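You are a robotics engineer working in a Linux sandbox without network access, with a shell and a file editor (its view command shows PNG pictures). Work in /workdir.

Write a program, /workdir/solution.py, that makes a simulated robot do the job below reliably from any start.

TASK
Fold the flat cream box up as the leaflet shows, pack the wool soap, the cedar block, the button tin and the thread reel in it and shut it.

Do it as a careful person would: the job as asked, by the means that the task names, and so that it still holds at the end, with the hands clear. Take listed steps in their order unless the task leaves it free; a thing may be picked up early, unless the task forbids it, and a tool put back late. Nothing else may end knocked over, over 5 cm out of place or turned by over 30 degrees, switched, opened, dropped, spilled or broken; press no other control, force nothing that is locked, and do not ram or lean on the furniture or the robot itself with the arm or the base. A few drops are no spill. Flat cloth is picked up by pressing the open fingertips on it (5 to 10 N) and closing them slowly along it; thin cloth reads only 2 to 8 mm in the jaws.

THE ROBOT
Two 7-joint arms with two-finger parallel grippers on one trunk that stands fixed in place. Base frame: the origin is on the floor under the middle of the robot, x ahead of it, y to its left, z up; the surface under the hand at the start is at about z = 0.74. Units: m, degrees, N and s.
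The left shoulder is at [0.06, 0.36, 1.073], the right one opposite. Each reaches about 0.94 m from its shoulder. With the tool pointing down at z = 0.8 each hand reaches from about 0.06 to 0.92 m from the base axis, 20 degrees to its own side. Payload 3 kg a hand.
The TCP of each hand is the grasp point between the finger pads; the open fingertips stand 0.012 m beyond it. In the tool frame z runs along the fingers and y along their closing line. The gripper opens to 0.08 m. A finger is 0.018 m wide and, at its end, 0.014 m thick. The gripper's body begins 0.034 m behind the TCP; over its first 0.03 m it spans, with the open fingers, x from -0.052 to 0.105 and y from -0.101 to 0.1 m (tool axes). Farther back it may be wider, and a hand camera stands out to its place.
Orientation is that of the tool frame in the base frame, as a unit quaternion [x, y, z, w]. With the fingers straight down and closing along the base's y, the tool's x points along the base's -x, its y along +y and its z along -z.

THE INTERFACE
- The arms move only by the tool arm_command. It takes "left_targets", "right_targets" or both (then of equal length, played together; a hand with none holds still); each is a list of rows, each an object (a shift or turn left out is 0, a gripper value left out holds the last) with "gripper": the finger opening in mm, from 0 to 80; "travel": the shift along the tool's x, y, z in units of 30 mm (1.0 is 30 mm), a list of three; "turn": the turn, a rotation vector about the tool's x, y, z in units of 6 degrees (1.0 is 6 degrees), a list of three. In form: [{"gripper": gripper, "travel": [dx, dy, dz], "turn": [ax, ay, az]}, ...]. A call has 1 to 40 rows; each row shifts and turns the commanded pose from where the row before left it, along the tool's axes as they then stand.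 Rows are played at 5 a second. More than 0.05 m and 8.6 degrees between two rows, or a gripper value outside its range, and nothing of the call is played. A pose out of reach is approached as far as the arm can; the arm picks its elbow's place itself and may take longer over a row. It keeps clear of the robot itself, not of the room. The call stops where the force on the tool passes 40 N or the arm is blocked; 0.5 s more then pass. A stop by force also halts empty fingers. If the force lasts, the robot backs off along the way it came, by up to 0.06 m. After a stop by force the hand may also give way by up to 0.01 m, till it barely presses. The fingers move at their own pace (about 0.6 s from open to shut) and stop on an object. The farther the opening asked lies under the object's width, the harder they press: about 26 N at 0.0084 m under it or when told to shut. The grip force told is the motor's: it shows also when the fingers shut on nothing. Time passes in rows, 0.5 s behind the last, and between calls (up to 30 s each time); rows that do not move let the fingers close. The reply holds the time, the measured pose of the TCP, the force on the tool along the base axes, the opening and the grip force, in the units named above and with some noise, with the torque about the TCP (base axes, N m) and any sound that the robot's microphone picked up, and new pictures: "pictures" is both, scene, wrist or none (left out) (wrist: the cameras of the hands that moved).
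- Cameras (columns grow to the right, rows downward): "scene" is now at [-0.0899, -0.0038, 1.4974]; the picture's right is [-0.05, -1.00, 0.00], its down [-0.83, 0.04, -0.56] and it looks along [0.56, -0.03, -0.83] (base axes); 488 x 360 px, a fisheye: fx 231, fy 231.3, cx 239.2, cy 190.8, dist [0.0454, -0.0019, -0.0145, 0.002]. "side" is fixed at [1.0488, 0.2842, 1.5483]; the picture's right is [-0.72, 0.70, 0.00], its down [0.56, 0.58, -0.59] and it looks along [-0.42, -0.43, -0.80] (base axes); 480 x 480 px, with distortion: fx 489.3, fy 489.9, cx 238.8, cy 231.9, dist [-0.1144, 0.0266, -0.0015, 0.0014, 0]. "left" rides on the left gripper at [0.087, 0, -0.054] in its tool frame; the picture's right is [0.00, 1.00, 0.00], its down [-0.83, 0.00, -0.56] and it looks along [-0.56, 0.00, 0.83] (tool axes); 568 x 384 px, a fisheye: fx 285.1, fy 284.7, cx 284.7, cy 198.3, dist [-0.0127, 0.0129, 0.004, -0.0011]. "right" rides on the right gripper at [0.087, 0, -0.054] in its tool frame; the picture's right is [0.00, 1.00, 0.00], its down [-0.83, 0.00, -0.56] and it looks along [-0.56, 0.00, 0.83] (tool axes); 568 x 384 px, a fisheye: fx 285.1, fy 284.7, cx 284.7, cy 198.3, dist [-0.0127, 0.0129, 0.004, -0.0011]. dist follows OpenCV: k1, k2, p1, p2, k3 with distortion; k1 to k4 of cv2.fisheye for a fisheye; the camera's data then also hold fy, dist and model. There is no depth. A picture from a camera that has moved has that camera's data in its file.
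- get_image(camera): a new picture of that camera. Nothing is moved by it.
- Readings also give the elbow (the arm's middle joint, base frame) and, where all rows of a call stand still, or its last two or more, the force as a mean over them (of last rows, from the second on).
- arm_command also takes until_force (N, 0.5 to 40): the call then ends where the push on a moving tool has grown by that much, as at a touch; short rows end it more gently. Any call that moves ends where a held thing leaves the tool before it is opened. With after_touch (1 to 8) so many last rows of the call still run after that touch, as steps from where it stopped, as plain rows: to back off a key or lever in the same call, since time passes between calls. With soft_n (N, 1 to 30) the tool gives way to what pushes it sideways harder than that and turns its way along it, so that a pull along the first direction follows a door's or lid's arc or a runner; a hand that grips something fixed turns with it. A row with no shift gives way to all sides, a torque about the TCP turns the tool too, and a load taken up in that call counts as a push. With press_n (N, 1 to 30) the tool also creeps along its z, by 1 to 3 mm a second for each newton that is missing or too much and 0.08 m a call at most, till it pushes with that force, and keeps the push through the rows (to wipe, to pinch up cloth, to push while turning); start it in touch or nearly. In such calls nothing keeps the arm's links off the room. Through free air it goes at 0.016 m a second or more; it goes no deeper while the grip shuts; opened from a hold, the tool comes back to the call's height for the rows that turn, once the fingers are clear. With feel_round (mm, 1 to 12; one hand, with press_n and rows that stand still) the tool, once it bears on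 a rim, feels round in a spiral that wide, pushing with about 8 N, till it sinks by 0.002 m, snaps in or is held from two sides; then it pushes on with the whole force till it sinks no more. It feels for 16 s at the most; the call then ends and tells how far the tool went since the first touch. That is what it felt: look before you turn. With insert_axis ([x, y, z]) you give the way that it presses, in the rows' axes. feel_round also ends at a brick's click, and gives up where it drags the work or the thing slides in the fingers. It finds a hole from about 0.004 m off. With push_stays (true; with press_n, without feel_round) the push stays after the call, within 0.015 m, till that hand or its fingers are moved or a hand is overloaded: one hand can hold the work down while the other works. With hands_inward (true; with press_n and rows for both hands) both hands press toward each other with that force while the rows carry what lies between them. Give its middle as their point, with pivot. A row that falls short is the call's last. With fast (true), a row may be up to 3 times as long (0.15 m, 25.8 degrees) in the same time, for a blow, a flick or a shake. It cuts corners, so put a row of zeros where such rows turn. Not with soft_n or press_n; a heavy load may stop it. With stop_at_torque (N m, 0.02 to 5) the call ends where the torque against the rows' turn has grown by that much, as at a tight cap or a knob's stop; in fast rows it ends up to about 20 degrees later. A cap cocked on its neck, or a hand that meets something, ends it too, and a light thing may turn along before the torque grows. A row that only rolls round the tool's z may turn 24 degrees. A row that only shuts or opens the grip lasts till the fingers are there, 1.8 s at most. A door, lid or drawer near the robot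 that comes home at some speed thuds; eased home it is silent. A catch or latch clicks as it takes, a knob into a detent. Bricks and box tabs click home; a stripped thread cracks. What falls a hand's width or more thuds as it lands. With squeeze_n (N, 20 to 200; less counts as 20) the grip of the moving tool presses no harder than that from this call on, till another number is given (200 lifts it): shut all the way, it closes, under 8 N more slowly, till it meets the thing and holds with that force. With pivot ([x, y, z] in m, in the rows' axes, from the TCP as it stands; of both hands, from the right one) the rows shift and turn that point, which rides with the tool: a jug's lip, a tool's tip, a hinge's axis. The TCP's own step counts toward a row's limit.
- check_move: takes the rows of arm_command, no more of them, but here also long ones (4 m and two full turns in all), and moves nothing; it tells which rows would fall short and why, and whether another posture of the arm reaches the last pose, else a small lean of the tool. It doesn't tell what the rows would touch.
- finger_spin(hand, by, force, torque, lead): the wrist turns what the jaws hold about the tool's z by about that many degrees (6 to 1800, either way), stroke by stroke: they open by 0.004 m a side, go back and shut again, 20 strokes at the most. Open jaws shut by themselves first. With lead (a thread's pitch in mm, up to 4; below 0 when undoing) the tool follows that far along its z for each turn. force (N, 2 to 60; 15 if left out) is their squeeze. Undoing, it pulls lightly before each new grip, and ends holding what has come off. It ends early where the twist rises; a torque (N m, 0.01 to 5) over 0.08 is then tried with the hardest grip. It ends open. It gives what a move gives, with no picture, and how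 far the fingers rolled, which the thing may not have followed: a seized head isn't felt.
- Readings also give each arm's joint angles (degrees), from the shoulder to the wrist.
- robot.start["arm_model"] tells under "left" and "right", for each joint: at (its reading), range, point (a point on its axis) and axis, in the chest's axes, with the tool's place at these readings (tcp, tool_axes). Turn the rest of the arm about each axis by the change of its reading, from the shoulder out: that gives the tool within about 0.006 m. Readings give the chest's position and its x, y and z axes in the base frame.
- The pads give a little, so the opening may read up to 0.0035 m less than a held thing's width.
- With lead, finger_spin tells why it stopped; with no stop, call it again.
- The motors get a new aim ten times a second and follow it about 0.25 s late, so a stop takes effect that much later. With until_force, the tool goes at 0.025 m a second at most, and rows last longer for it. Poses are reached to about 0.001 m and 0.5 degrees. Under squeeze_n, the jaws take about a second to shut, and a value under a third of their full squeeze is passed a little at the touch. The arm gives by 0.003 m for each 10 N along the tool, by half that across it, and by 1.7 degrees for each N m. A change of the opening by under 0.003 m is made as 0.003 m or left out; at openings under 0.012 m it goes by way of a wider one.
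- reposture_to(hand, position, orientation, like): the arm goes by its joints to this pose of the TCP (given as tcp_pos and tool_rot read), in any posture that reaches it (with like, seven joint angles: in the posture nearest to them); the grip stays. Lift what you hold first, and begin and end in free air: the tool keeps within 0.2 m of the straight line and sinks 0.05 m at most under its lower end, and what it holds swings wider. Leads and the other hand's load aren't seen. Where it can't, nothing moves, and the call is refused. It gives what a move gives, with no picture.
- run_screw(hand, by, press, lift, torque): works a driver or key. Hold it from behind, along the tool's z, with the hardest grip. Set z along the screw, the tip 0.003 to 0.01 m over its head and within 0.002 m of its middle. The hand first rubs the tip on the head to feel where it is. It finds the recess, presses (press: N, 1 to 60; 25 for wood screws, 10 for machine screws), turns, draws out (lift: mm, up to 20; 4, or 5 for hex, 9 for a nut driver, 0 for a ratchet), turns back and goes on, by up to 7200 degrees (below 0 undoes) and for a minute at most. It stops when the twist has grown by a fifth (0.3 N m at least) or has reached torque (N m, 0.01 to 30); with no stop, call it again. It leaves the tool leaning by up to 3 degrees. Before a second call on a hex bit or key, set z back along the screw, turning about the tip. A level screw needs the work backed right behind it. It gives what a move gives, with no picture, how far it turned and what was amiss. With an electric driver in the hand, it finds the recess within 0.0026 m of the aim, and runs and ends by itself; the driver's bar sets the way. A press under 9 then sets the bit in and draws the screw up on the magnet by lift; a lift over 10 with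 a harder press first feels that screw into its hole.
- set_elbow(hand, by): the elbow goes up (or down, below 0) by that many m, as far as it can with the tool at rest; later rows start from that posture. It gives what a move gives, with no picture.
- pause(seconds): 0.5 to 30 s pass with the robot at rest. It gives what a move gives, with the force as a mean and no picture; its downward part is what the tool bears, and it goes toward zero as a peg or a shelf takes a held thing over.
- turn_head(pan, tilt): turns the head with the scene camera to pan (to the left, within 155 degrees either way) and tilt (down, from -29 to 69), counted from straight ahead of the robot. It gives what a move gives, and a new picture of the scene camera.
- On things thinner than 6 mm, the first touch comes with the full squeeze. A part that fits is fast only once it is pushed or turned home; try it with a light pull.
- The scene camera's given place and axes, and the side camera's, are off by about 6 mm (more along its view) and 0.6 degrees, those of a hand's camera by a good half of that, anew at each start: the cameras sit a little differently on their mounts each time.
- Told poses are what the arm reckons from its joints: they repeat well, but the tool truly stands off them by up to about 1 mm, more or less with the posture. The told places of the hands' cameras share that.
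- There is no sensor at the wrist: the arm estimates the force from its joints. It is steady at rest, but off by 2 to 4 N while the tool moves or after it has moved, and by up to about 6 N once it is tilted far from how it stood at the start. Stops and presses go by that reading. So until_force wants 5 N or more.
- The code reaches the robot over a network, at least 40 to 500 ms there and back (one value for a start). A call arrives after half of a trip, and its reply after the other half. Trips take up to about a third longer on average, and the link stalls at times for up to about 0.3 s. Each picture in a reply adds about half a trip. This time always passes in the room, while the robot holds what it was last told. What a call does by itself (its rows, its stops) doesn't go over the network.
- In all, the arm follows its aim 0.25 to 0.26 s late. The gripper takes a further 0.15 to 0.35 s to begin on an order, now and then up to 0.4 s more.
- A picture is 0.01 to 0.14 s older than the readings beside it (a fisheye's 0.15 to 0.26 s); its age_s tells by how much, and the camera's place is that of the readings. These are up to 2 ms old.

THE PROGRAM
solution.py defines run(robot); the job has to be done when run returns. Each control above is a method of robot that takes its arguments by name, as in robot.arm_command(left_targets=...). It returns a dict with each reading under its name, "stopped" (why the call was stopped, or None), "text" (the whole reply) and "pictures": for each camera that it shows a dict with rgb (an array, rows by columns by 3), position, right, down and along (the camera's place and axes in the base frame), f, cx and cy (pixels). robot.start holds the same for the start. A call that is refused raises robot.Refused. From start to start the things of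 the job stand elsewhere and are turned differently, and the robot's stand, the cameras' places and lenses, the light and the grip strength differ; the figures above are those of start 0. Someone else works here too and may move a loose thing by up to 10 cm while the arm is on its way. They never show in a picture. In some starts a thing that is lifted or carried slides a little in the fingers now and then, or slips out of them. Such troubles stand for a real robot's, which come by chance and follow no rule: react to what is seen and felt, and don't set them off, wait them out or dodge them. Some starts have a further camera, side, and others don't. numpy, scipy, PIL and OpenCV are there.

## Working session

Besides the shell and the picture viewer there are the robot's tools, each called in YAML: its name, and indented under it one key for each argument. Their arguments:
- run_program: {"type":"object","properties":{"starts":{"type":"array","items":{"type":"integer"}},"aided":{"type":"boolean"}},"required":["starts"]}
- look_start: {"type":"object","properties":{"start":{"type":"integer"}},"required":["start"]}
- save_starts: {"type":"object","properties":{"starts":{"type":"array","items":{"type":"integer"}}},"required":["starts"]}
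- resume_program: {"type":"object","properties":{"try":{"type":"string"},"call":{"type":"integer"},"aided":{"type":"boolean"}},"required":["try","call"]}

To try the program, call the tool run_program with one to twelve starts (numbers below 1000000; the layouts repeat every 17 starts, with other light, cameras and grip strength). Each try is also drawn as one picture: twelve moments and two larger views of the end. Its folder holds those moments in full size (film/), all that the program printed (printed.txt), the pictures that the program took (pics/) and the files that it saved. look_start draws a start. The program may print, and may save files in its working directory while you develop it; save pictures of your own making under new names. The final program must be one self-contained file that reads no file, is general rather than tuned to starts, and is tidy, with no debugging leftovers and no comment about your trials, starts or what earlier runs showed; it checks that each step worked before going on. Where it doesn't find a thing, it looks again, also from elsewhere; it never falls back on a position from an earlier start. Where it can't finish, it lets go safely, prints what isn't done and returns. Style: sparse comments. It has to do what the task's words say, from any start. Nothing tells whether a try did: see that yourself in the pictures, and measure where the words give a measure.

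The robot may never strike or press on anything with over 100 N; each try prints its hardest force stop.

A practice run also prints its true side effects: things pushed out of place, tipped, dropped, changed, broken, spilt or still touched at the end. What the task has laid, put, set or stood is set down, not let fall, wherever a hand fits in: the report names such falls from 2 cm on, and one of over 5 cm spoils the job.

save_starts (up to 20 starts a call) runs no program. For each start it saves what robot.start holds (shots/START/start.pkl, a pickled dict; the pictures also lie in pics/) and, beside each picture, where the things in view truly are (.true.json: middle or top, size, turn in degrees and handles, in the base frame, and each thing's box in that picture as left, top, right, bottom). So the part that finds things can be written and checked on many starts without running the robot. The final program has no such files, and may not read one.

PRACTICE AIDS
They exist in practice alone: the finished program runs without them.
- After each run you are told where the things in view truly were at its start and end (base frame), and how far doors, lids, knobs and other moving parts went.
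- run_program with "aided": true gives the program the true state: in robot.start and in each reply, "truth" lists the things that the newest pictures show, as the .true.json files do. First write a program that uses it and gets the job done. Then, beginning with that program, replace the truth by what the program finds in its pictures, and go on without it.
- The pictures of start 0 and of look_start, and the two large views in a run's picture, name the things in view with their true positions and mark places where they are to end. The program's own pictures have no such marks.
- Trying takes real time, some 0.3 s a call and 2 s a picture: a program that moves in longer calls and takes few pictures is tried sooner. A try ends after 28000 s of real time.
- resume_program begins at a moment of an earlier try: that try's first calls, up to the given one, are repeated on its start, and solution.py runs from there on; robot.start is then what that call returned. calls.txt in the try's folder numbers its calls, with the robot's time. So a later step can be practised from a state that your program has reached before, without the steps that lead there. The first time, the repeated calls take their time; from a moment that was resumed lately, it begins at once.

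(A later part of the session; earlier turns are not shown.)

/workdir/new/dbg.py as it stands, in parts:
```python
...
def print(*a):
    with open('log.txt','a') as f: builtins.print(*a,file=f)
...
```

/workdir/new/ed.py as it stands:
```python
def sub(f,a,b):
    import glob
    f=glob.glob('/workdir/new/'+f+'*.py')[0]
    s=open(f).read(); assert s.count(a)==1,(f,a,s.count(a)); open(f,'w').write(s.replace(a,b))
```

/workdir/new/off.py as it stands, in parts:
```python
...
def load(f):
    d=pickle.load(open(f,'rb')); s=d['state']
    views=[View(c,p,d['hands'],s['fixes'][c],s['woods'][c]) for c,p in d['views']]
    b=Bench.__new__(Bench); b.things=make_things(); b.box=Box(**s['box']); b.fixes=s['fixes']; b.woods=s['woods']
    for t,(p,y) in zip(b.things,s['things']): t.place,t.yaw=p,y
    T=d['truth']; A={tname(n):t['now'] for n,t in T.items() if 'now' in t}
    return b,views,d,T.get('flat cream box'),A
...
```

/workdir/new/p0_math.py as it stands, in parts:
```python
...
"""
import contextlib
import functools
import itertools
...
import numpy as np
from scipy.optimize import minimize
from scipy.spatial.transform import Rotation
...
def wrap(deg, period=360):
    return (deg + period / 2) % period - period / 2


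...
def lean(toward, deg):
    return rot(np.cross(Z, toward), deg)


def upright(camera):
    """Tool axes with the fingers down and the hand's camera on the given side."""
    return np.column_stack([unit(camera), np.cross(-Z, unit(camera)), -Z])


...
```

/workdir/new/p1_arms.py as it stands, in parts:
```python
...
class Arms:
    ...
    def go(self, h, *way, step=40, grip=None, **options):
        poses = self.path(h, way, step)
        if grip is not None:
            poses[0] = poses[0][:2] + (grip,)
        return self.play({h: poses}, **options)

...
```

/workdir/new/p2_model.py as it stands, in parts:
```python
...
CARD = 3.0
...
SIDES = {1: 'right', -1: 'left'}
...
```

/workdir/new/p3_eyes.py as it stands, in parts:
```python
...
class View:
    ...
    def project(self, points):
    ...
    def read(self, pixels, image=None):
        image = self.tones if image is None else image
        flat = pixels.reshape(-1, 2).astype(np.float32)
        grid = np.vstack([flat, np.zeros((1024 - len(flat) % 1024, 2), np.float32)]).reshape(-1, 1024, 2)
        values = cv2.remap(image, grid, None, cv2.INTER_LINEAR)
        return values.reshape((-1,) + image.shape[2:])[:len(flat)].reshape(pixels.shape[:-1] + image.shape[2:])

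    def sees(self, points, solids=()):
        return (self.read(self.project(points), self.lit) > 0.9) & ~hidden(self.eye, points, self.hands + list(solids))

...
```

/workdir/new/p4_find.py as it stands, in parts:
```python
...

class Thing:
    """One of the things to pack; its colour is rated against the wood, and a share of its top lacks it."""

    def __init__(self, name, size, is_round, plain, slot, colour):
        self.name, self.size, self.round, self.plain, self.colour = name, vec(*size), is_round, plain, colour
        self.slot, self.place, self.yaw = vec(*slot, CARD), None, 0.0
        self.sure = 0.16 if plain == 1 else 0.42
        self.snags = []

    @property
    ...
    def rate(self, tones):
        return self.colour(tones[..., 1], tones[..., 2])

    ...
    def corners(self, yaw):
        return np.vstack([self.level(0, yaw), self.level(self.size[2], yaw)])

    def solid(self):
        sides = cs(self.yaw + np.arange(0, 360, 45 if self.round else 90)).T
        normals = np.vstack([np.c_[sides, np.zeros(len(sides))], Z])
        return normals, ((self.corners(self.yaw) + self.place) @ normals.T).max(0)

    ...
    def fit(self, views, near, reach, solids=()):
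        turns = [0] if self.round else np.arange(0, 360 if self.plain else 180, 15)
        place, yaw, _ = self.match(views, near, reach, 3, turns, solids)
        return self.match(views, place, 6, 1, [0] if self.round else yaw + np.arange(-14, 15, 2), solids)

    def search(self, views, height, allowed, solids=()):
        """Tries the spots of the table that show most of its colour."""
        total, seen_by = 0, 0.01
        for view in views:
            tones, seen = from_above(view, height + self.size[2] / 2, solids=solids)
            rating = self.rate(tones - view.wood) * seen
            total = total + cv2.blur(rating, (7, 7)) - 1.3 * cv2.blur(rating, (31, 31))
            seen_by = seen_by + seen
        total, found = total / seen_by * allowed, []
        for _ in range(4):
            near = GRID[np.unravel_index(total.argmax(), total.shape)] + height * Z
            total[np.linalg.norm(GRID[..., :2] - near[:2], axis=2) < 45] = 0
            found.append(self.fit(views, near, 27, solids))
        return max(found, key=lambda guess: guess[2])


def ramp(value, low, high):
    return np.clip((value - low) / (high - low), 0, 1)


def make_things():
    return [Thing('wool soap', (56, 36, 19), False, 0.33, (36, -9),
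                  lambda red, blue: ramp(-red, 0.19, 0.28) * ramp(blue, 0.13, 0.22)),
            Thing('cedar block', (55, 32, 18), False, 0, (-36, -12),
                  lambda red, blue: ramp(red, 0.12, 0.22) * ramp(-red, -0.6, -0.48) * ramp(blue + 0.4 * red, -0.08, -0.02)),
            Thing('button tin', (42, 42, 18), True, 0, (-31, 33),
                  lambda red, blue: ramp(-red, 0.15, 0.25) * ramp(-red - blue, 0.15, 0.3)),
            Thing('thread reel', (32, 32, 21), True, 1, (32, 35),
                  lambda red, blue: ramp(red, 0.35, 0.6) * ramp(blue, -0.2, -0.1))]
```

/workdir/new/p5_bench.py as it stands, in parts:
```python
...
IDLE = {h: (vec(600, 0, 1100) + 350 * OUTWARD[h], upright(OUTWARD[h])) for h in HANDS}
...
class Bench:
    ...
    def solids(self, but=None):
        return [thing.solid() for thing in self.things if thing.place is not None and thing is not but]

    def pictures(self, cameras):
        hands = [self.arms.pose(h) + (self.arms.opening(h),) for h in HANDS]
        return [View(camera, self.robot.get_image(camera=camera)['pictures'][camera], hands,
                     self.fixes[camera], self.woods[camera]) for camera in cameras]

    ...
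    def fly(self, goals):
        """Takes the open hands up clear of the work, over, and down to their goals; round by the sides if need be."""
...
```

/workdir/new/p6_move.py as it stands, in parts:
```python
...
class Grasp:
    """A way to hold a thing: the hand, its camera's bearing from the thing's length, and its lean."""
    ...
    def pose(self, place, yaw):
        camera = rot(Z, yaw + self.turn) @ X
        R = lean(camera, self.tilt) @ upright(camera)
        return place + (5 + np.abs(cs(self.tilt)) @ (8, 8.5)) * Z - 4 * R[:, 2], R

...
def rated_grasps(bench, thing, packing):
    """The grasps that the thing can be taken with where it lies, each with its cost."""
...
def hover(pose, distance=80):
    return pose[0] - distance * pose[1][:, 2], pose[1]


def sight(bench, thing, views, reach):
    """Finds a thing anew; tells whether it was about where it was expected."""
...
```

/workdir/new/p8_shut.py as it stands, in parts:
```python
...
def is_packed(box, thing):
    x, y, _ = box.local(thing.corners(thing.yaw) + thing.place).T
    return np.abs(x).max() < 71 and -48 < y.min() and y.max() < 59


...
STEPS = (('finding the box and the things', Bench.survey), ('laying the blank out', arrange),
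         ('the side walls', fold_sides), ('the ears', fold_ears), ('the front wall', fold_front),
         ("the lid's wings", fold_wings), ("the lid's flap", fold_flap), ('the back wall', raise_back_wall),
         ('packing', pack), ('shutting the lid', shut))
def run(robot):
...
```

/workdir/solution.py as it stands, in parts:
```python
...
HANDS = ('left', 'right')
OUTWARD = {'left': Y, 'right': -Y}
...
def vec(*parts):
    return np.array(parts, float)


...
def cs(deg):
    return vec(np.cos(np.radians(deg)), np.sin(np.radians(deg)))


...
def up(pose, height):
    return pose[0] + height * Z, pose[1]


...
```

```bash
cd /workdir/new && python3 -c "import scipy,numpy,cv2;print(scipy.__version__,numpy.__version__,cv2.__version__)" && cat > extra.py <<'E'
STAGES=[s for _,s in STEPS]
def grab(b,t,h,turn,tilt):
    a=b.arms; g=Grasp(t,h,turn,tilt)
    b.fly({**IDLE,h:hover(g.pose(t.place,t.yaw))}); sight(b,t,b.pictures([h]),110); s=g.pose(t.place,t.yaw)
    a.go(h,hover(s,32),step=15,grip=g.opening); a.go(h,s,step=5,until_force=12); a.go(h,s,grip=0); a.go(h,up(s,90),step=20)
    return g
def exp(b):
    a=b.arms
    for t in b.things:
        cost,g=min((c for c in rated_grasps(b,t,True) if c[1].hand=='left'),key=lambda c:c[0],default=(0,None))
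        if not g: cost,g=min(rated_grasps(b,t,False),key=lambda c:c[0])
        h=g.hand; grab(b,t,h,g.turn,g.tilt); back=a.aim[h]
        o=OUTWARD[h]
        R=np.column_stack([Z,np.cross(-o,Z),-o]); other=HANDS[h=='left']
        a.go(h,up(back,150),(vec(500,0,1000)+40*o,upright(o)),(vec(500,0,1000)+40*o,R))
        a.go(other,(vec(500,0,1000)-60*o,np.column_stack([Z,np.cross(o,Z),o])))
        b.pictures([other]); print(t.name,b.robot.n)
        a.go(other,IDLE[other]); a.go(h,(vec(500,0,1000)+40*o,upright(o)),up(back,150),back); a.go(h,up(back,-91),step=5,until_force=8)
        a.go(h,a.aim[h],grip=70); a.go(h,hover(a.aim[h]))
STAGES.append(exp)
E
./bld 103_start41 277 exp exp
```

```text
1.16.1 2.3.5 4.12.0
```

resume_program:
  try: "103_start41"
  call: 277
  aided: true

```text
start 41: the program ran to its end; ended at 561 s after 10 calls; force stops 0; side effects: cb soap is still touched; picture: runs/108_start41/film.png
truly, at the start (base frame, m): flat cream box middle [0.593, 0.107, 0.741], turned -180.0 degrees; wool soap middle [0.833, -0.011, 0.749], turned 116.0 degrees; flat cream box inside top [0.593, 0.105, 0.743], turned -180.0 degrees; cedar block middle [0.814, 0.106, 0.749], turned -40.0 degrees; button tin middle [0.41, 0.187, 0.749], turned -52.0 degrees; thread reel middle [0.399, -0.024, 0.75], turned 178.0 degrees; flat cream box inner wall middle [0.592, 0.239, 0.741], turned to -0.0 degrees (shut 90.0, open 0.0); flat cream box wall top middle [0.592, 0.216, 0.741], turned to -0.0 degrees (shut 90.0, open 0.0); box leaflet middle [0.584, -0.37, 0.873], turned -174.0 degrees; flat cream box front wall middle [0.592, 0.193, 0.741], turned to -0.0 degrees (shut 90.0, open 0.0); flat cream box right front ear middle [0.491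, 0.194, 0.741], turned to 0.0 degrees (shut 90.0, open 0.0); flat cream box left front ear middle [0.693, 0.195, 0.741], turned to 0.0 degrees (shut 90.0, open 0.0); flat cream box lid flap middle [0.595, -0.137, 0.741], turned to 0.0 degrees (shut 90.0, open 0.0); flat cream box lid middle [0.594, -0.06, 0.741], turned to -0.0 degrees (shut 90.0, open 0.0); flat cream box right lid wing middle [0.503, -0.063, 0.741], turned to 0.0 degrees (shut 90.0, open 0.0); flat cream box left lid wing middle [0.685, -0.062, 0.741], turned to 0.0 degrees (shut 90.0, open 0.0)
truly, at the end (base frame, m): flat cream box middle [0.579, 0.119, 0.741], turned 180.0 degrees; wool soap middle [0.5, 0.026, 0.999], turned 90.0 degrees; flat cream box inside top [0.579, 0.118, 0.743], turned 180.0 degrees; cedar block middle [0.814, 0.106, 0.749], turned -40.0 degrees; button tin middle [0.379, 0.188, 0.749], turned -52.0 degrees; thread reel middle [0.384, -0.023, 0.75], turned 178.0 degrees; flat cream box right lid wing middle [0.503, -0.02, 0.816], turned to 94.8 degrees (shut 90.0, open 0.0); flat cream box lid flap middle [0.578, -0.077, 0.857], turned to 44.9 degrees (shut 90.0, open 0.0); flat cream box lid middle [0.579, -0.027, 0.804], turned to 0.5 degrees (shut 90.0, open 0.0); flat cream box right back ear middle [0.52, 0.055, 0.76], turned to 88.1 degrees (shut 90.0, open 0.0); flat cream box left lid wing middle [0.654, -0.02, 0.816], turned to 96.3 degrees (shut 90.0, open 0.0); flat cream box right side middle [0.498, 0.12, 0.761], turned to 91.7 degrees (shut 90.0, open 0.0); flat cream box back wall middle [0.579, 0.037, 0.754], turned to 37.7 degrees (shut 90.0, open 0.0); flat cream box wall top middle [0.579, 0.183, 0.781], turned to 81.3 degrees (shut 90.0, open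 0.0); box leaflet middle [0.584, -0.37, 0.873], turned -174.0 degrees; flat cream box left back ear middle [0.639, 0.055, 0.761], turned to 88.0 degrees (shut 90.0, open 0.0)
truly, parts that move: flat cream box inner wall turns from 90 (shut) to 0 (open) degrees: -0 at the start, -0 to 101.5 on the way, 97.6 at the end; flat cream box wall top turns from 90 (shut) to 0 (open) degrees: -0 at the start, -0 to 98.9 on the way, 81.3 at the end; flat cream box front wall turns from 90 (shut) to 0 (open) degrees: -0 at the start, -0 to 90.8 on the way, 89.3 at the end; flat cream box right front ear turns from 90 (shut) to 0 (open) degrees: 0 at the start, -59.5 to 158.3 on the way, 89.5 at the end; flat cream box left front ear turns from 90 (shut) to 0 (open) degrees: 0 at the start, -29.7 to 156.8 on the way, 89.5 at the end; flat cream box lid flap turns from 90 (shut) to 0 (open) degrees: 0 at the start, 0 to 97.4 on the way, 44.9 at the end; flat cream box lid turns from 90 (shut) to 0 (open) degrees: -0 at the start, -0 to 12.9 on the way, 0.5 at the end; flat cream box right lid wing turns from 90 (shut) to 0 (open) degrees: 0 at the start, 0 to 158.8 on the way, 94.8 at the end
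```

```bash
cd /workdir/new && ./lg; ls ../runs/108*/pics/*.png | xargs -n1 basename | tr '\n' ' '
```

```text
=== runs/108_start41
   STOP 287 stopped in row 11 (right hand): the arm was blocked; the commanded pose is now the measured one
<run_path>.Failed: stopped in row 11 (right hand): the arm was blocked; the commanded pose is now the measured one ['drive', 'exp', 'go', 'play', 'play']
01:06:10
321_right.png 324_left.png 
```

```bash
cd /workdir/new && python3 - <<'E'
s=open('extra.py').read()
s=s.replace("a.go(other,(vec(500,0,1000)-60*o,np.column_stack([Z,np.cross(o,Z),o])))","a.go(other,(vec(500,0,1030)-60*o,lean(-o,30)@upright(-o)))")
open('extra.py','w').write(s)
E
./bld 103_start41 277 exp exp
```

```text
(no output)
```

resume_program:
  try: "103_start41"
  call: 277

```text
start 41: the program ran to its end; ended at 701 s after 62 calls; force stops 0; side effects: none; picture: runs/109_start41/film.png
truly, at the start (base frame, m): flat cream box middle [0.593, 0.107, 0.741], turned -180.0 degrees; wool soap middle [0.833, -0.011, 0.749], turned 116.0 degrees; flat cream box inside top [0.593, 0.105, 0.743], turned -180.0 degrees; cedar block middle [0.814, 0.106, 0.749], turned -40.0 degrees; button tin middle [0.41, 0.187, 0.749], turned -52.0 degrees; thread reel middle [0.399, -0.024, 0.75], turned 178.0 degrees; flat cream box inner wall middle [0.592, 0.239, 0.741], turned to -0.0 degrees (shut 90.0, open 0.0); flat cream box wall top middle [0.592, 0.216, 0.741], turned to -0.0 degrees (shut 90.0, open 0.0); box leaflet middle [0.584, -0.37, 0.873], turned -174.0 degrees; flat cream box front wall middle [0.592, 0.193, 0.741], turned to -0.0 degrees (shut 90.0, open 0.0); flat cream box right front ear middle [0.491, 0.194, 0.741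], turned to 0.0 degrees (shut 90.0, open 0.0); flat cream box left front ear middle [0.693, 0.195, 0.741], turned to 0.0 degrees (shut 90.0, open 0.0); flat cream box lid flap middle [0.595, -0.137, 0.741], turned to 0.0 degrees (shut 90.0, open 0.0); flat cream box lid middle [0.594, -0.06, 0.741], turned to -0.0 degrees (shut 90.0, open 0.0); flat cream box right lid wing middle [0.503, -0.063, 0.741], turned to 0.0 degrees (shut 90.0, open 0.0); flat cream box left lid wing middle [0.685, -0.062, 0.741], turned to 0.0 degrees (shut 90.0, open 0.0)
truly, at the end (base frame, m): flat cream box middle [0.579, 0.119, 0.741], turned 180.0 degrees; wool soap middle [0.836, -0.013, 0.749], turned 131.0 degrees; flat cream box inside top [0.579, 0.118, 0.743], turned 180.0 degrees; cedar block middle [0.814, 0.105, 0.749], turned -39.0 degrees; button tin middle [0.38, 0.189, 0.749], turned -49.0 degrees; thread reel middle [0.385, -0.025, 0.75], turned 178.0 degrees; flat cream box right lid wing middle [0.503, -0.02, 0.816], turned to 94.8 degrees (shut 90.0, open 0.0); flat cream box right back ear middle [0.52, 0.055, 0.76], turned to 88.1 degrees (shut 90.0, open 0.0); flat cream box lid middle [0.579, -0.027, 0.804], turned to 0.5 degrees (shut 90.0, open 0.0); flat cream box right side middle [0.498, 0.12, 0.761], turned to 91.7 degrees (shut 90.0, open 0.0); flat cream box lid flap middle [0.578, -0.077, 0.857], turned to 44.9 degrees (shut 90.0, open 0.0); flat cream box back wall middle [0.579, 0.037, 0.754], turned to 37.7 degrees (shut 90.0, open 0.0); flat cream box left lid wing middle [0.654, -0.02, 0.816], turned to 96.3 degrees (shut 90.0, open 0.0); flat cream box left back ear middle [0.639, 0.055, 0.761], turned to 88.0 degrees (shut 90.0, open 0.0);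 box leaflet middle [0.584, -0.37, 0.873], turned -174.0 degrees; flat cream box wall top middle [0.579, 0.183, 0.781], turned to 81.3 degrees (shut 90.0, open 0.0)
truly, parts that move: flat cream box inner wall turns from 90 (shut) to 0 (open) degrees: -0 at the start, -0 to 97.6 on the way, 97.6 at the end; flat cream box wall top turns from 90 (shut) to 0 (open) degrees: -0 at the start, -0 to 81.3 on the way, 81.3 at the end; flat cream box front wall turns from 90 (shut) to 0 (open) degrees: -0 at the start, -0 to 89.3 on the way, 89.3 at the end; flat cream box right front ear turns from 90 (shut) to 0 (open) degrees: 0 at the start, 0 to 0 on the way, 0 at the end; flat cream box left front ear turns from 90 (shut) to 0 (open) degrees: 0 at the start, 0 to 89.5 on the way, 89.5 at the end; flat cream box lid flap turns from 90 (shut) to 0 (open) degrees: 0 at the start, 0 to 44.9 on the way, 44.9 at the end; flat cream box lid turns from 90 (shut) to 0 (open) degrees: -0 at the start, -0 to 0.5 on the way, 0.5 at the end; flat cream box right lid wing turns from 90 (shut) to 0 (open) degrees: 0 at the start, 0 to 94.8 on the way, 94.8 at the end
```

```bash
cd /workdir/new && ./lg; ls ../runs/109*/pics/*.png | xargs -n1 basename | tr '\n' ' '; python3 -c "
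from PIL import Image
import glob
fs=sorted(glob.glob('/workdir/runs/109*/pics/*.png'))[1::2]
W=Image.new('RGB',(300*len(fs),300))
for i,f in enumerate(fs): W.paste(Image.open(f).crop((209,100,359,250)).resize((300,300)),(300*i,0))
W.save('/tmp/a.png')"
```

```text
=== runs/109_start41
wool soap 288
cedar block 304
button tin 319
thread reel 334
## exp call 339 t 701.0
01:10:00
322_right.png 325_left.png 333_right.png 343_left.png 351_right.png 360_left.png 367_right.png 376_left.png 383_right.png 
```

View /tmp/a.png

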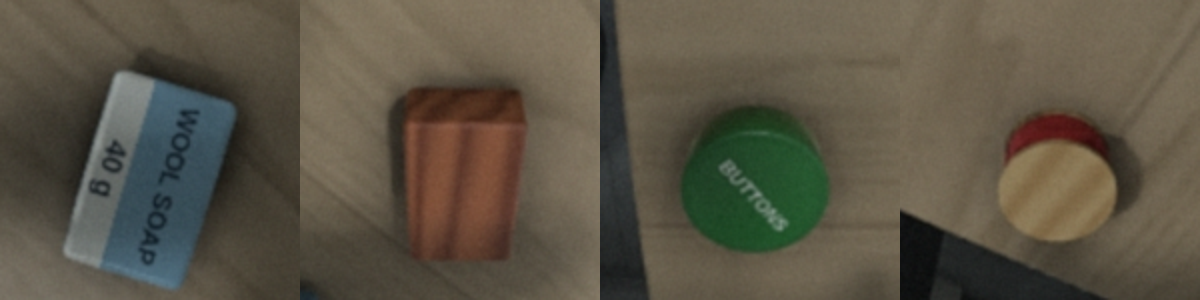

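```bash
cd /workdir/runs/109*/pics; python3 -c "
from PIL import Image
fs=['325_left.png','333_right.png','343_left.png','351_right.png','367_right.png','383_right.png']
W=Image.new('RGB',(284*3,192*2))
for i,f in enumerate(fs): W.paste(Image.open(f).crop((142,40,426,232)),(284*(i%3),192*(i//3)))
W.save('/tmp/a.png')"
```

```text
(no output)
```

View /tmp/a.png

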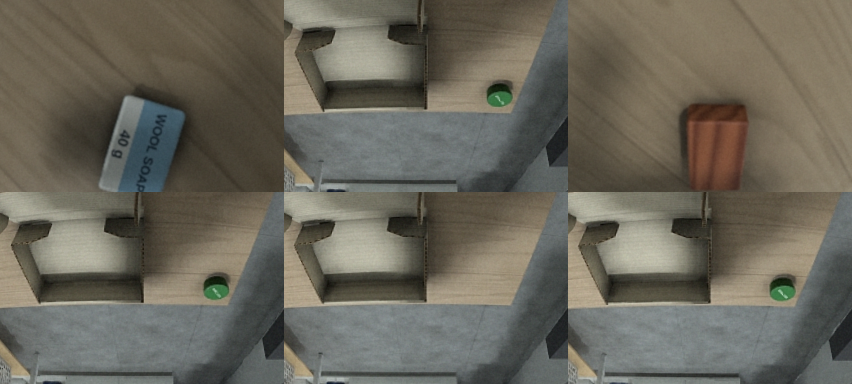

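```bash
cd /workdir/runs/109*/pics; python3 -c "
from PIL import Image
fs=['333_right.png','351_right.png','367_right.png','383_right.png']
W=Image.new('RGB',(240*4,240))
for i,f in enumerate(fs): W.paste(Image.open(f).crop((204,224,364,384)).resize((240,240)),(240*i,0))
W.save('/tmp/a.png')"
```

```text
(no output)
```

View /tmp/a.png

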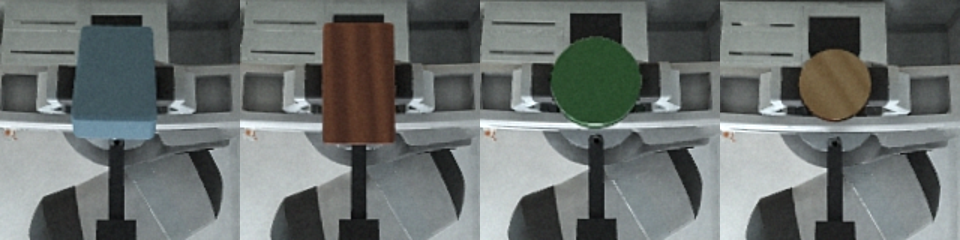

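```bash
cd /workdir/new && mkdir -p ../bak && cp p*.py ../bak/ && python3 - <<'E'
from ed import sub
sub('p0','from scipy.optimize import minimize','from scipy.optimize import differential_evolution')
sub('p0','import contextlib\n','import collections\nimport contextlib\n')
sub('p4','''class Thing:
''','''Tip = collections.namedtuple('Tip', 'turn angle middle')


def tipped_axes(yaw, turn, angle):
    """The axes of a thing that leans by angle toward the bearing turn from its length."""
    return Rotation.from_euler('ZYZ', np.transpose([yaw + turn, angle, -turn]), degrees=True).as_matrix()


class Thing:
''')
sub('p4','''        self.slot, self.place, self.yaw = vec(*slot, CARD), None, 0.0
''','''        self.slot, self.place, self.yaw, self.tip = vec(*slot, CARD), None, 0.0, None
''')
sub('p4','''        self.snags = []
''','''        self.snags, self.stations = [], []
''')
sub('p4','''    def solid(self):
''','''    def body(self):
        """Its corners as it lies, from the spot under its middle."""
        if not self.tip:
            return self.corners(self.yaw)
        return (self.corners(0) - self.size * Z / 2) @ tipped_axes(self.yaw, *self.tip[:2]).T + self.tip.middle * Z

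    def skin(self):
        """Points on the coloured part of its surface, about its middle, and their normals."""
        def inside(points):
            across = np.linalg.norm(points[:, :2] / half[:2], 2 if self.round else np.inf, 1)
            return (across < 1) & (np.abs(points[:, 2]) < half[2])

        half = self.size / 2
        cells = np.stack(np.meshgrid(*[np.linspace(2 - h, h - 2, round(h / 2)) for h in half]), -1).reshape(-1, 3)
        faces = [(cell + 2 * normal, normal)
                 for normal, plain in ((X, 0), (-X, 0), (Y, 0), (-Y, 0), (Z, self.plain), (-Z, int(self.plain)))
                 for cell in cells[inside(cells) & ~inside(cells + 4 * normal)] if cell[1] > (2 * plain - 1) * half[1]]
        return np.array(faces).swapaxes(0, 1)

    def solid(self):
''')
sub('p4','''((self.corners(self.yaw) + self.place) @ normals.T).max(0)''','''((self.body() + self.place) @ normals.T).max(0)''')
sub('p4','''        return max(found, key=lambda guess: guess[2])
''','''        return max(found, key=lambda guess: guess[2])

    def fit_tipped(self, views, near, solids):
        """Place, yaw and tip, in any attitude, at which its surface covers most of its colour, and the share that does."""
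        def lie(x, y, gap, yaw, side, angle):
            R = tipped_axes(yaw, 90 * np.round(side), angle)
            return R, np.transpose([x, y, np.maximum(gap, 0) - (R @ corners.T)[..., 2, :].min(-1)])

        def cover(guesses):
            R, middle = lie(*guesses)
            places, facing = points @ R.swapaxes(1, 2) + middle[:, None], normals @ R.swapaxes(1, 2)
            cell = tuple(np.moveaxis(np.clip(np.round((places - space[0, 0, 0]) / 4), 0, 39).astype(int), -1, 0))
            coloured = whole = 0
            for view, rating, seen in zip(views, ratings, sights):
                toward = view.eye - near - places
                area = np.maximum((facing * toward).sum(2), 0) / np.linalg.norm(toward, axis=2) ** 3 * seen[cell]
                coloured = coloured + (area * view.read(view.project(near + places), rating)).sum(1)
                whole = whole + area.sum(1)
            return 0.45 * whole - coloured, coloured / (whole + 1e-4)

        (points, normals), corners = self.skin(), self.corners(0) - self.size * Z / 2
        space = np.moveaxis(4 * np.indices((40, 40, 40)), 0, -1) + (-78, -78, 4)
        ratings = [np.float32(self.rate(view.tones - view.wood)) for view in views]
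        sights = [view.sees(near + space.reshape(-1, 3), solids).reshape(space.shape[:3]) for view in views]
        runs = [differential_evolution(lambda guesses: cover(guesses)[0],
                                       [(-40, 40), (-40, 40), (-10, 45), (0, 360), (side, side), angles], strategy='rand1bin',
                                       maxiter=70, popsize=12, tol=0, seed=0, polish=False, vectorized=True, updating='deferred')
                for side, angles in [(0, (0, 1)), (0, (179, 180)), (0, (-180, 180))] + [(1, (-180, 180))] * (not self.round)]
        best = min(runs, key=lambda run: run.fun * (1.06 if abs(wrap(run.x[5], 180)) <= 1 else 1)).x
        (x, y, middle), (gap, yaw, side, angle) = lie(*best)[1], best[2:]
        tip = Tip(90 * round(side), angle, middle) if gap > 10 or abs(wrap(angle, 180)) > 12 else None
        return near + (x, y, 0), yaw, tip, cover(best[:, None])[1][0]
''')
E
cat > t2.py <<'E'
exec(open('off.py').read())
import time
for f,names in (('../runs/103_start41/look_328.pkl',(0,1)),('../runs/107_start33/look_390.pkl',(0,1,2,3)),('../runs/107_start30/look_619.pkl',(0,1,2,3))):
    b,views,d,tb,A=load(f)
    for k in names:
        t=b.things[k]; T=d['truth'].get(t.name); t0=time.time(); solids=b.solids(t)+b.box.solids()
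        near=t.fit(views,t.place*(1,1,0)+b.box.origin*Z,60,solids)[0]
        p,yaw,tip,q=t.fit_tipped(views,near,solids)
        print(t.name,p[:2]-1000*vec(*T['centre'][:2]),'yaw %.0f'%yaw,tip,'q %.2f'%q,'true',T['centre'][2],T['yaw'],T['tilt'],'%.1fs'%(time.time()-t0))
E
python3 t2.py
```

```text
wool soap [1.4 0.2] yaw 179 None q 0.83 true 0.752 180.0 0 1.8s
cedar block [ 2.5 -1.2] yaw 186 Tip(turn=0, angle=np.float64(-84.60034308627309), middle=np.float64(29.36321534274754)) q 0.75 true 0.77 -92.0 90 1.7s
wool soap [ 0.3 -1.9] yaw 359 None q 0.84 true 0.752 -1.0 0 1.8s
cedar block [ 0.2 -1.1] yaw 179 None q 0.81 true 0.752 -2.0 0 1.7s
button tin [ 0.9 -0. ] yaw 326 None q 0.84 true 0.752 113.0 0 1.2s
thread reel [-0.8 39. ] yaw 317 None q 0.00 true 0.753 -71.0 0 0.9s
wool soap [-0.3 -1.7] yaw 357 None q 0.85 true 0.752 0.0 0 1.8s
cedar block [-0.7  0. ] yaw 181 None q 0.82 true 0.752 -180.0 0 1.7s
button tin [ 0.3 -0.1] yaw 249 None q 0.83 true 0.752 -111.0 0 1.2s
thread reel [-1.1 -0.3] yaw 184 None q 0.45 true 0.753 -153.0 0 0.9s
```

```bash
cd /workdir/new && cat > t3.py <<'E'
exec(open('off.py').read())
from PIL import Image
rows=[]
for f in sorted(glob.glob('../runs/10[0-7]_*/state_*.pkl')):
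    f=f.replace('state_','look_')
    try: b,views,d,tb,A=load(f)
    except Exception: continue
    t=b.things[3]
    if not is_packed(b.box,t) or b.box.angles['back wall']>60 or A.get('lid',0)>20: continue
    solids=b.solids(t)+b.box.solids(); p,_,q=t.fit(views,t.place,30,solids)
    r=t.fit_tipped(views,t.place*(1,1,0)+b.box.origin*Z,solids)
    print(f[8:],p-t.place,'%.2f'%q,r[0]-t.place,r[2],'%.2f'%r[3])
    col=[]
    for v in views:
        u,w=v.project(t.place+10*Z).astype(int); col.append(cv2.resize(v.picture['rgb'][w-35:w+35,u-35:u+35],None,fx=2,fy=2))
    rows.append(np.vstack(col))
Image.fromarray(np.hstack(rows)).save('/tmp/a.png')
E
python3 t3.py
```

```text
100_start20/look_381.pkl [-2. -1.  0.] 0.42 [ 3.5 37.6 -3. ] None 0.00
100_start22/look_382.pkl [-1. -5.  0.] 0.43 [ 2.1 39.7 -3. ] None 0.00
100_start23/look_400.pkl [-2. -2.  0.] 0.41 [-2.6  2.  -3. ] None 0.38
103_start52/look_389.pkl [-2. -1.  0.] 0.42 [-3.   1.2 -3. ] None 0.37
107_start28/look_378.pkl [-2.  1.  0.] 0.44 [-3.  -1.2 -3. ] None 0.40
107_start29/look_361.pkl [-2. -1.  0.] 0.40 [-3.5  0.7 -3. ] None 0.36
107_start30/look_619.pkl [-3. -2.  0.] 0.47 [-1.5  1.7 -3. ] None 0.47
107_start31/look_386.pkl [-2. -1.  0.] 0.42 [ 1.   4.9 -3. ] Tip(turn=0, angle=np.float64(13.289598284265418), middle=np.float64(13.908171729118564)) 0.37
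107_start33/look_390.pkl [-2.  0.  0.] 0.43 [ 3.9 39.8 -3. ] None 0.00
```

View /tmp/a.png

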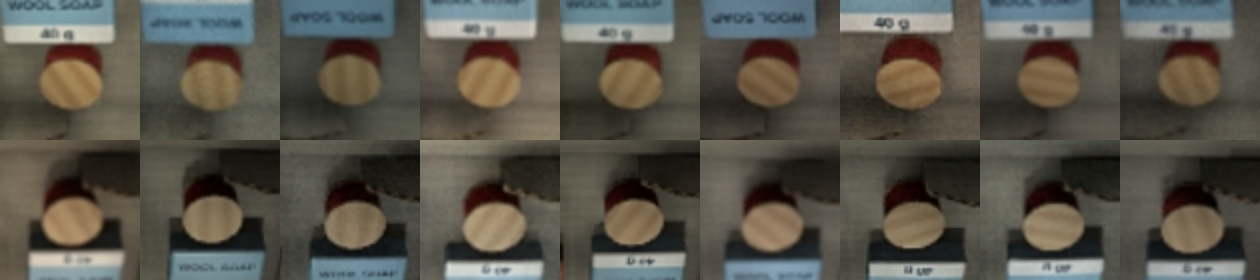

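```bash
cd /workdir/new && python3 - <<'E'
from ed import sub
s=open('p4_find.py').read()
a=s.index('    def skin(self):'); b=s.index('    def solid(self):')
s=s[:a]+'''    def skin(self):
        """Points 4 mm apart on the coloured part of its surface, about its middle, and their normals."""
        half = self.size / 2
        xs, ys, zs = (np.linspace(2 - h, h - 2, round(h / 2)) for h in half)
        if self.round:
            rim = [(half[0] * out, out) for out in cs(np.arange(0, 360, np.degrees(4 / half[0]))).T]
        else:
            rim = [((s * half[0], y), (s, 0)) for s in SIDES for y in ys] + [((x, s * half[1]), (0, s)) for s in SIDES for x in xs]
        faces = [((*point, z), (*out, 0)) for point, out in rim for z in zs]
        faces += [((x, y, s * half[2]), s * Z) for s, plain in ((1, self.plain), (-1, int(self.plain))) for x in xs for y in ys
                  if np.hypot(x, y) < self.radius and y > (2 * plain - 1) * half[1]]
        return np.array(faces).swapaxes(0, 1)

'''+s[b:]
s=s.replace("0.45 * whole - coloured","(0.2 + self.sure / 2) * whole - coloured")
open('p4_find.py','w').write(s)
E
python3 t3.py; python3 t2.py
```

```text
100_start20/look_381.pkl [-2. -1.  0.] 0.42 [-2.8 -2.2 -3. ] None 0.41
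100_start22/look_382.pkl [-1. -5.  0.] 0.43 [ 1.1  0.5 -3. ] None 0.40
100_start23/look_400.pkl [-2. -2.  0.] 0.41 [ 0.  2. -3.] None 0.41
103_start52/look_389.pkl [-2. -1.  0.] 0.42 [-0.8  1.1 -3. ] None 0.42
107_start28/look_378.pkl [-2.  1.  0.] 0.44 [-0.  -0.8 -3. ] None 0.45
107_start29/look_361.pkl [-2. -1.  0.] 0.40 [-1.3  1.3 -3. ] None 0.42
107_start30/look_619.pkl [-3. -2.  0.] 0.47 [-1.   3.6 -3. ] None 0.53
107_start31/look_386.pkl [-2. -1.  0.] 0.42 [ 0.   1.2 -3. ] None 0.42
107_start33/look_390.pkl [-2.  0.  0.] 0.43 [ 0.2  6.6 -3. ] None 0.44
wool soap [1.2 0.3] yaw 180 None q 0.83 true 0.752 180.0 0 1.9s
cedar block [ 2.5 -1.3] yaw 5 Tip(turn=0, angle=np.float64(83.74256810881161), middle=np.float64(28.317123062912696)) q 0.76 true 0.77 -92.0 90 1.7s
wool soap [-0.8 -1.9] yaw 357 None q 0.83 true 0.752 -1.0 0 1.9s
cedar block [ 0.2 -1.2] yaw 179 None q 0.81 true 0.752 -2.0 0 1.8s
button tin [ 0.9 -0.7] yaw 93 None q 0.86 true 0.752 113.0 0 1.2s
thread reel [-0.7 -0.2] yaw 125 None q 0.42 true 0.753 -71.0 0 0.9s
wool soap [-0.3 -2. ] yaw 358 None q 0.85 true 0.752 0.0 0 1.9s
cedar block [-0.6  0.1] yaw 180 None q 0.82 true 0.752 -180.0 0 1.7s
button tin [0.1 0. ] yaw 166 None q 0.85 true 0.752 -111.0 0 1.2s
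thread reel [-1.1 -0.9] yaw 81 None q 0.49 true 0.753 -153.0 0 0.9s
```

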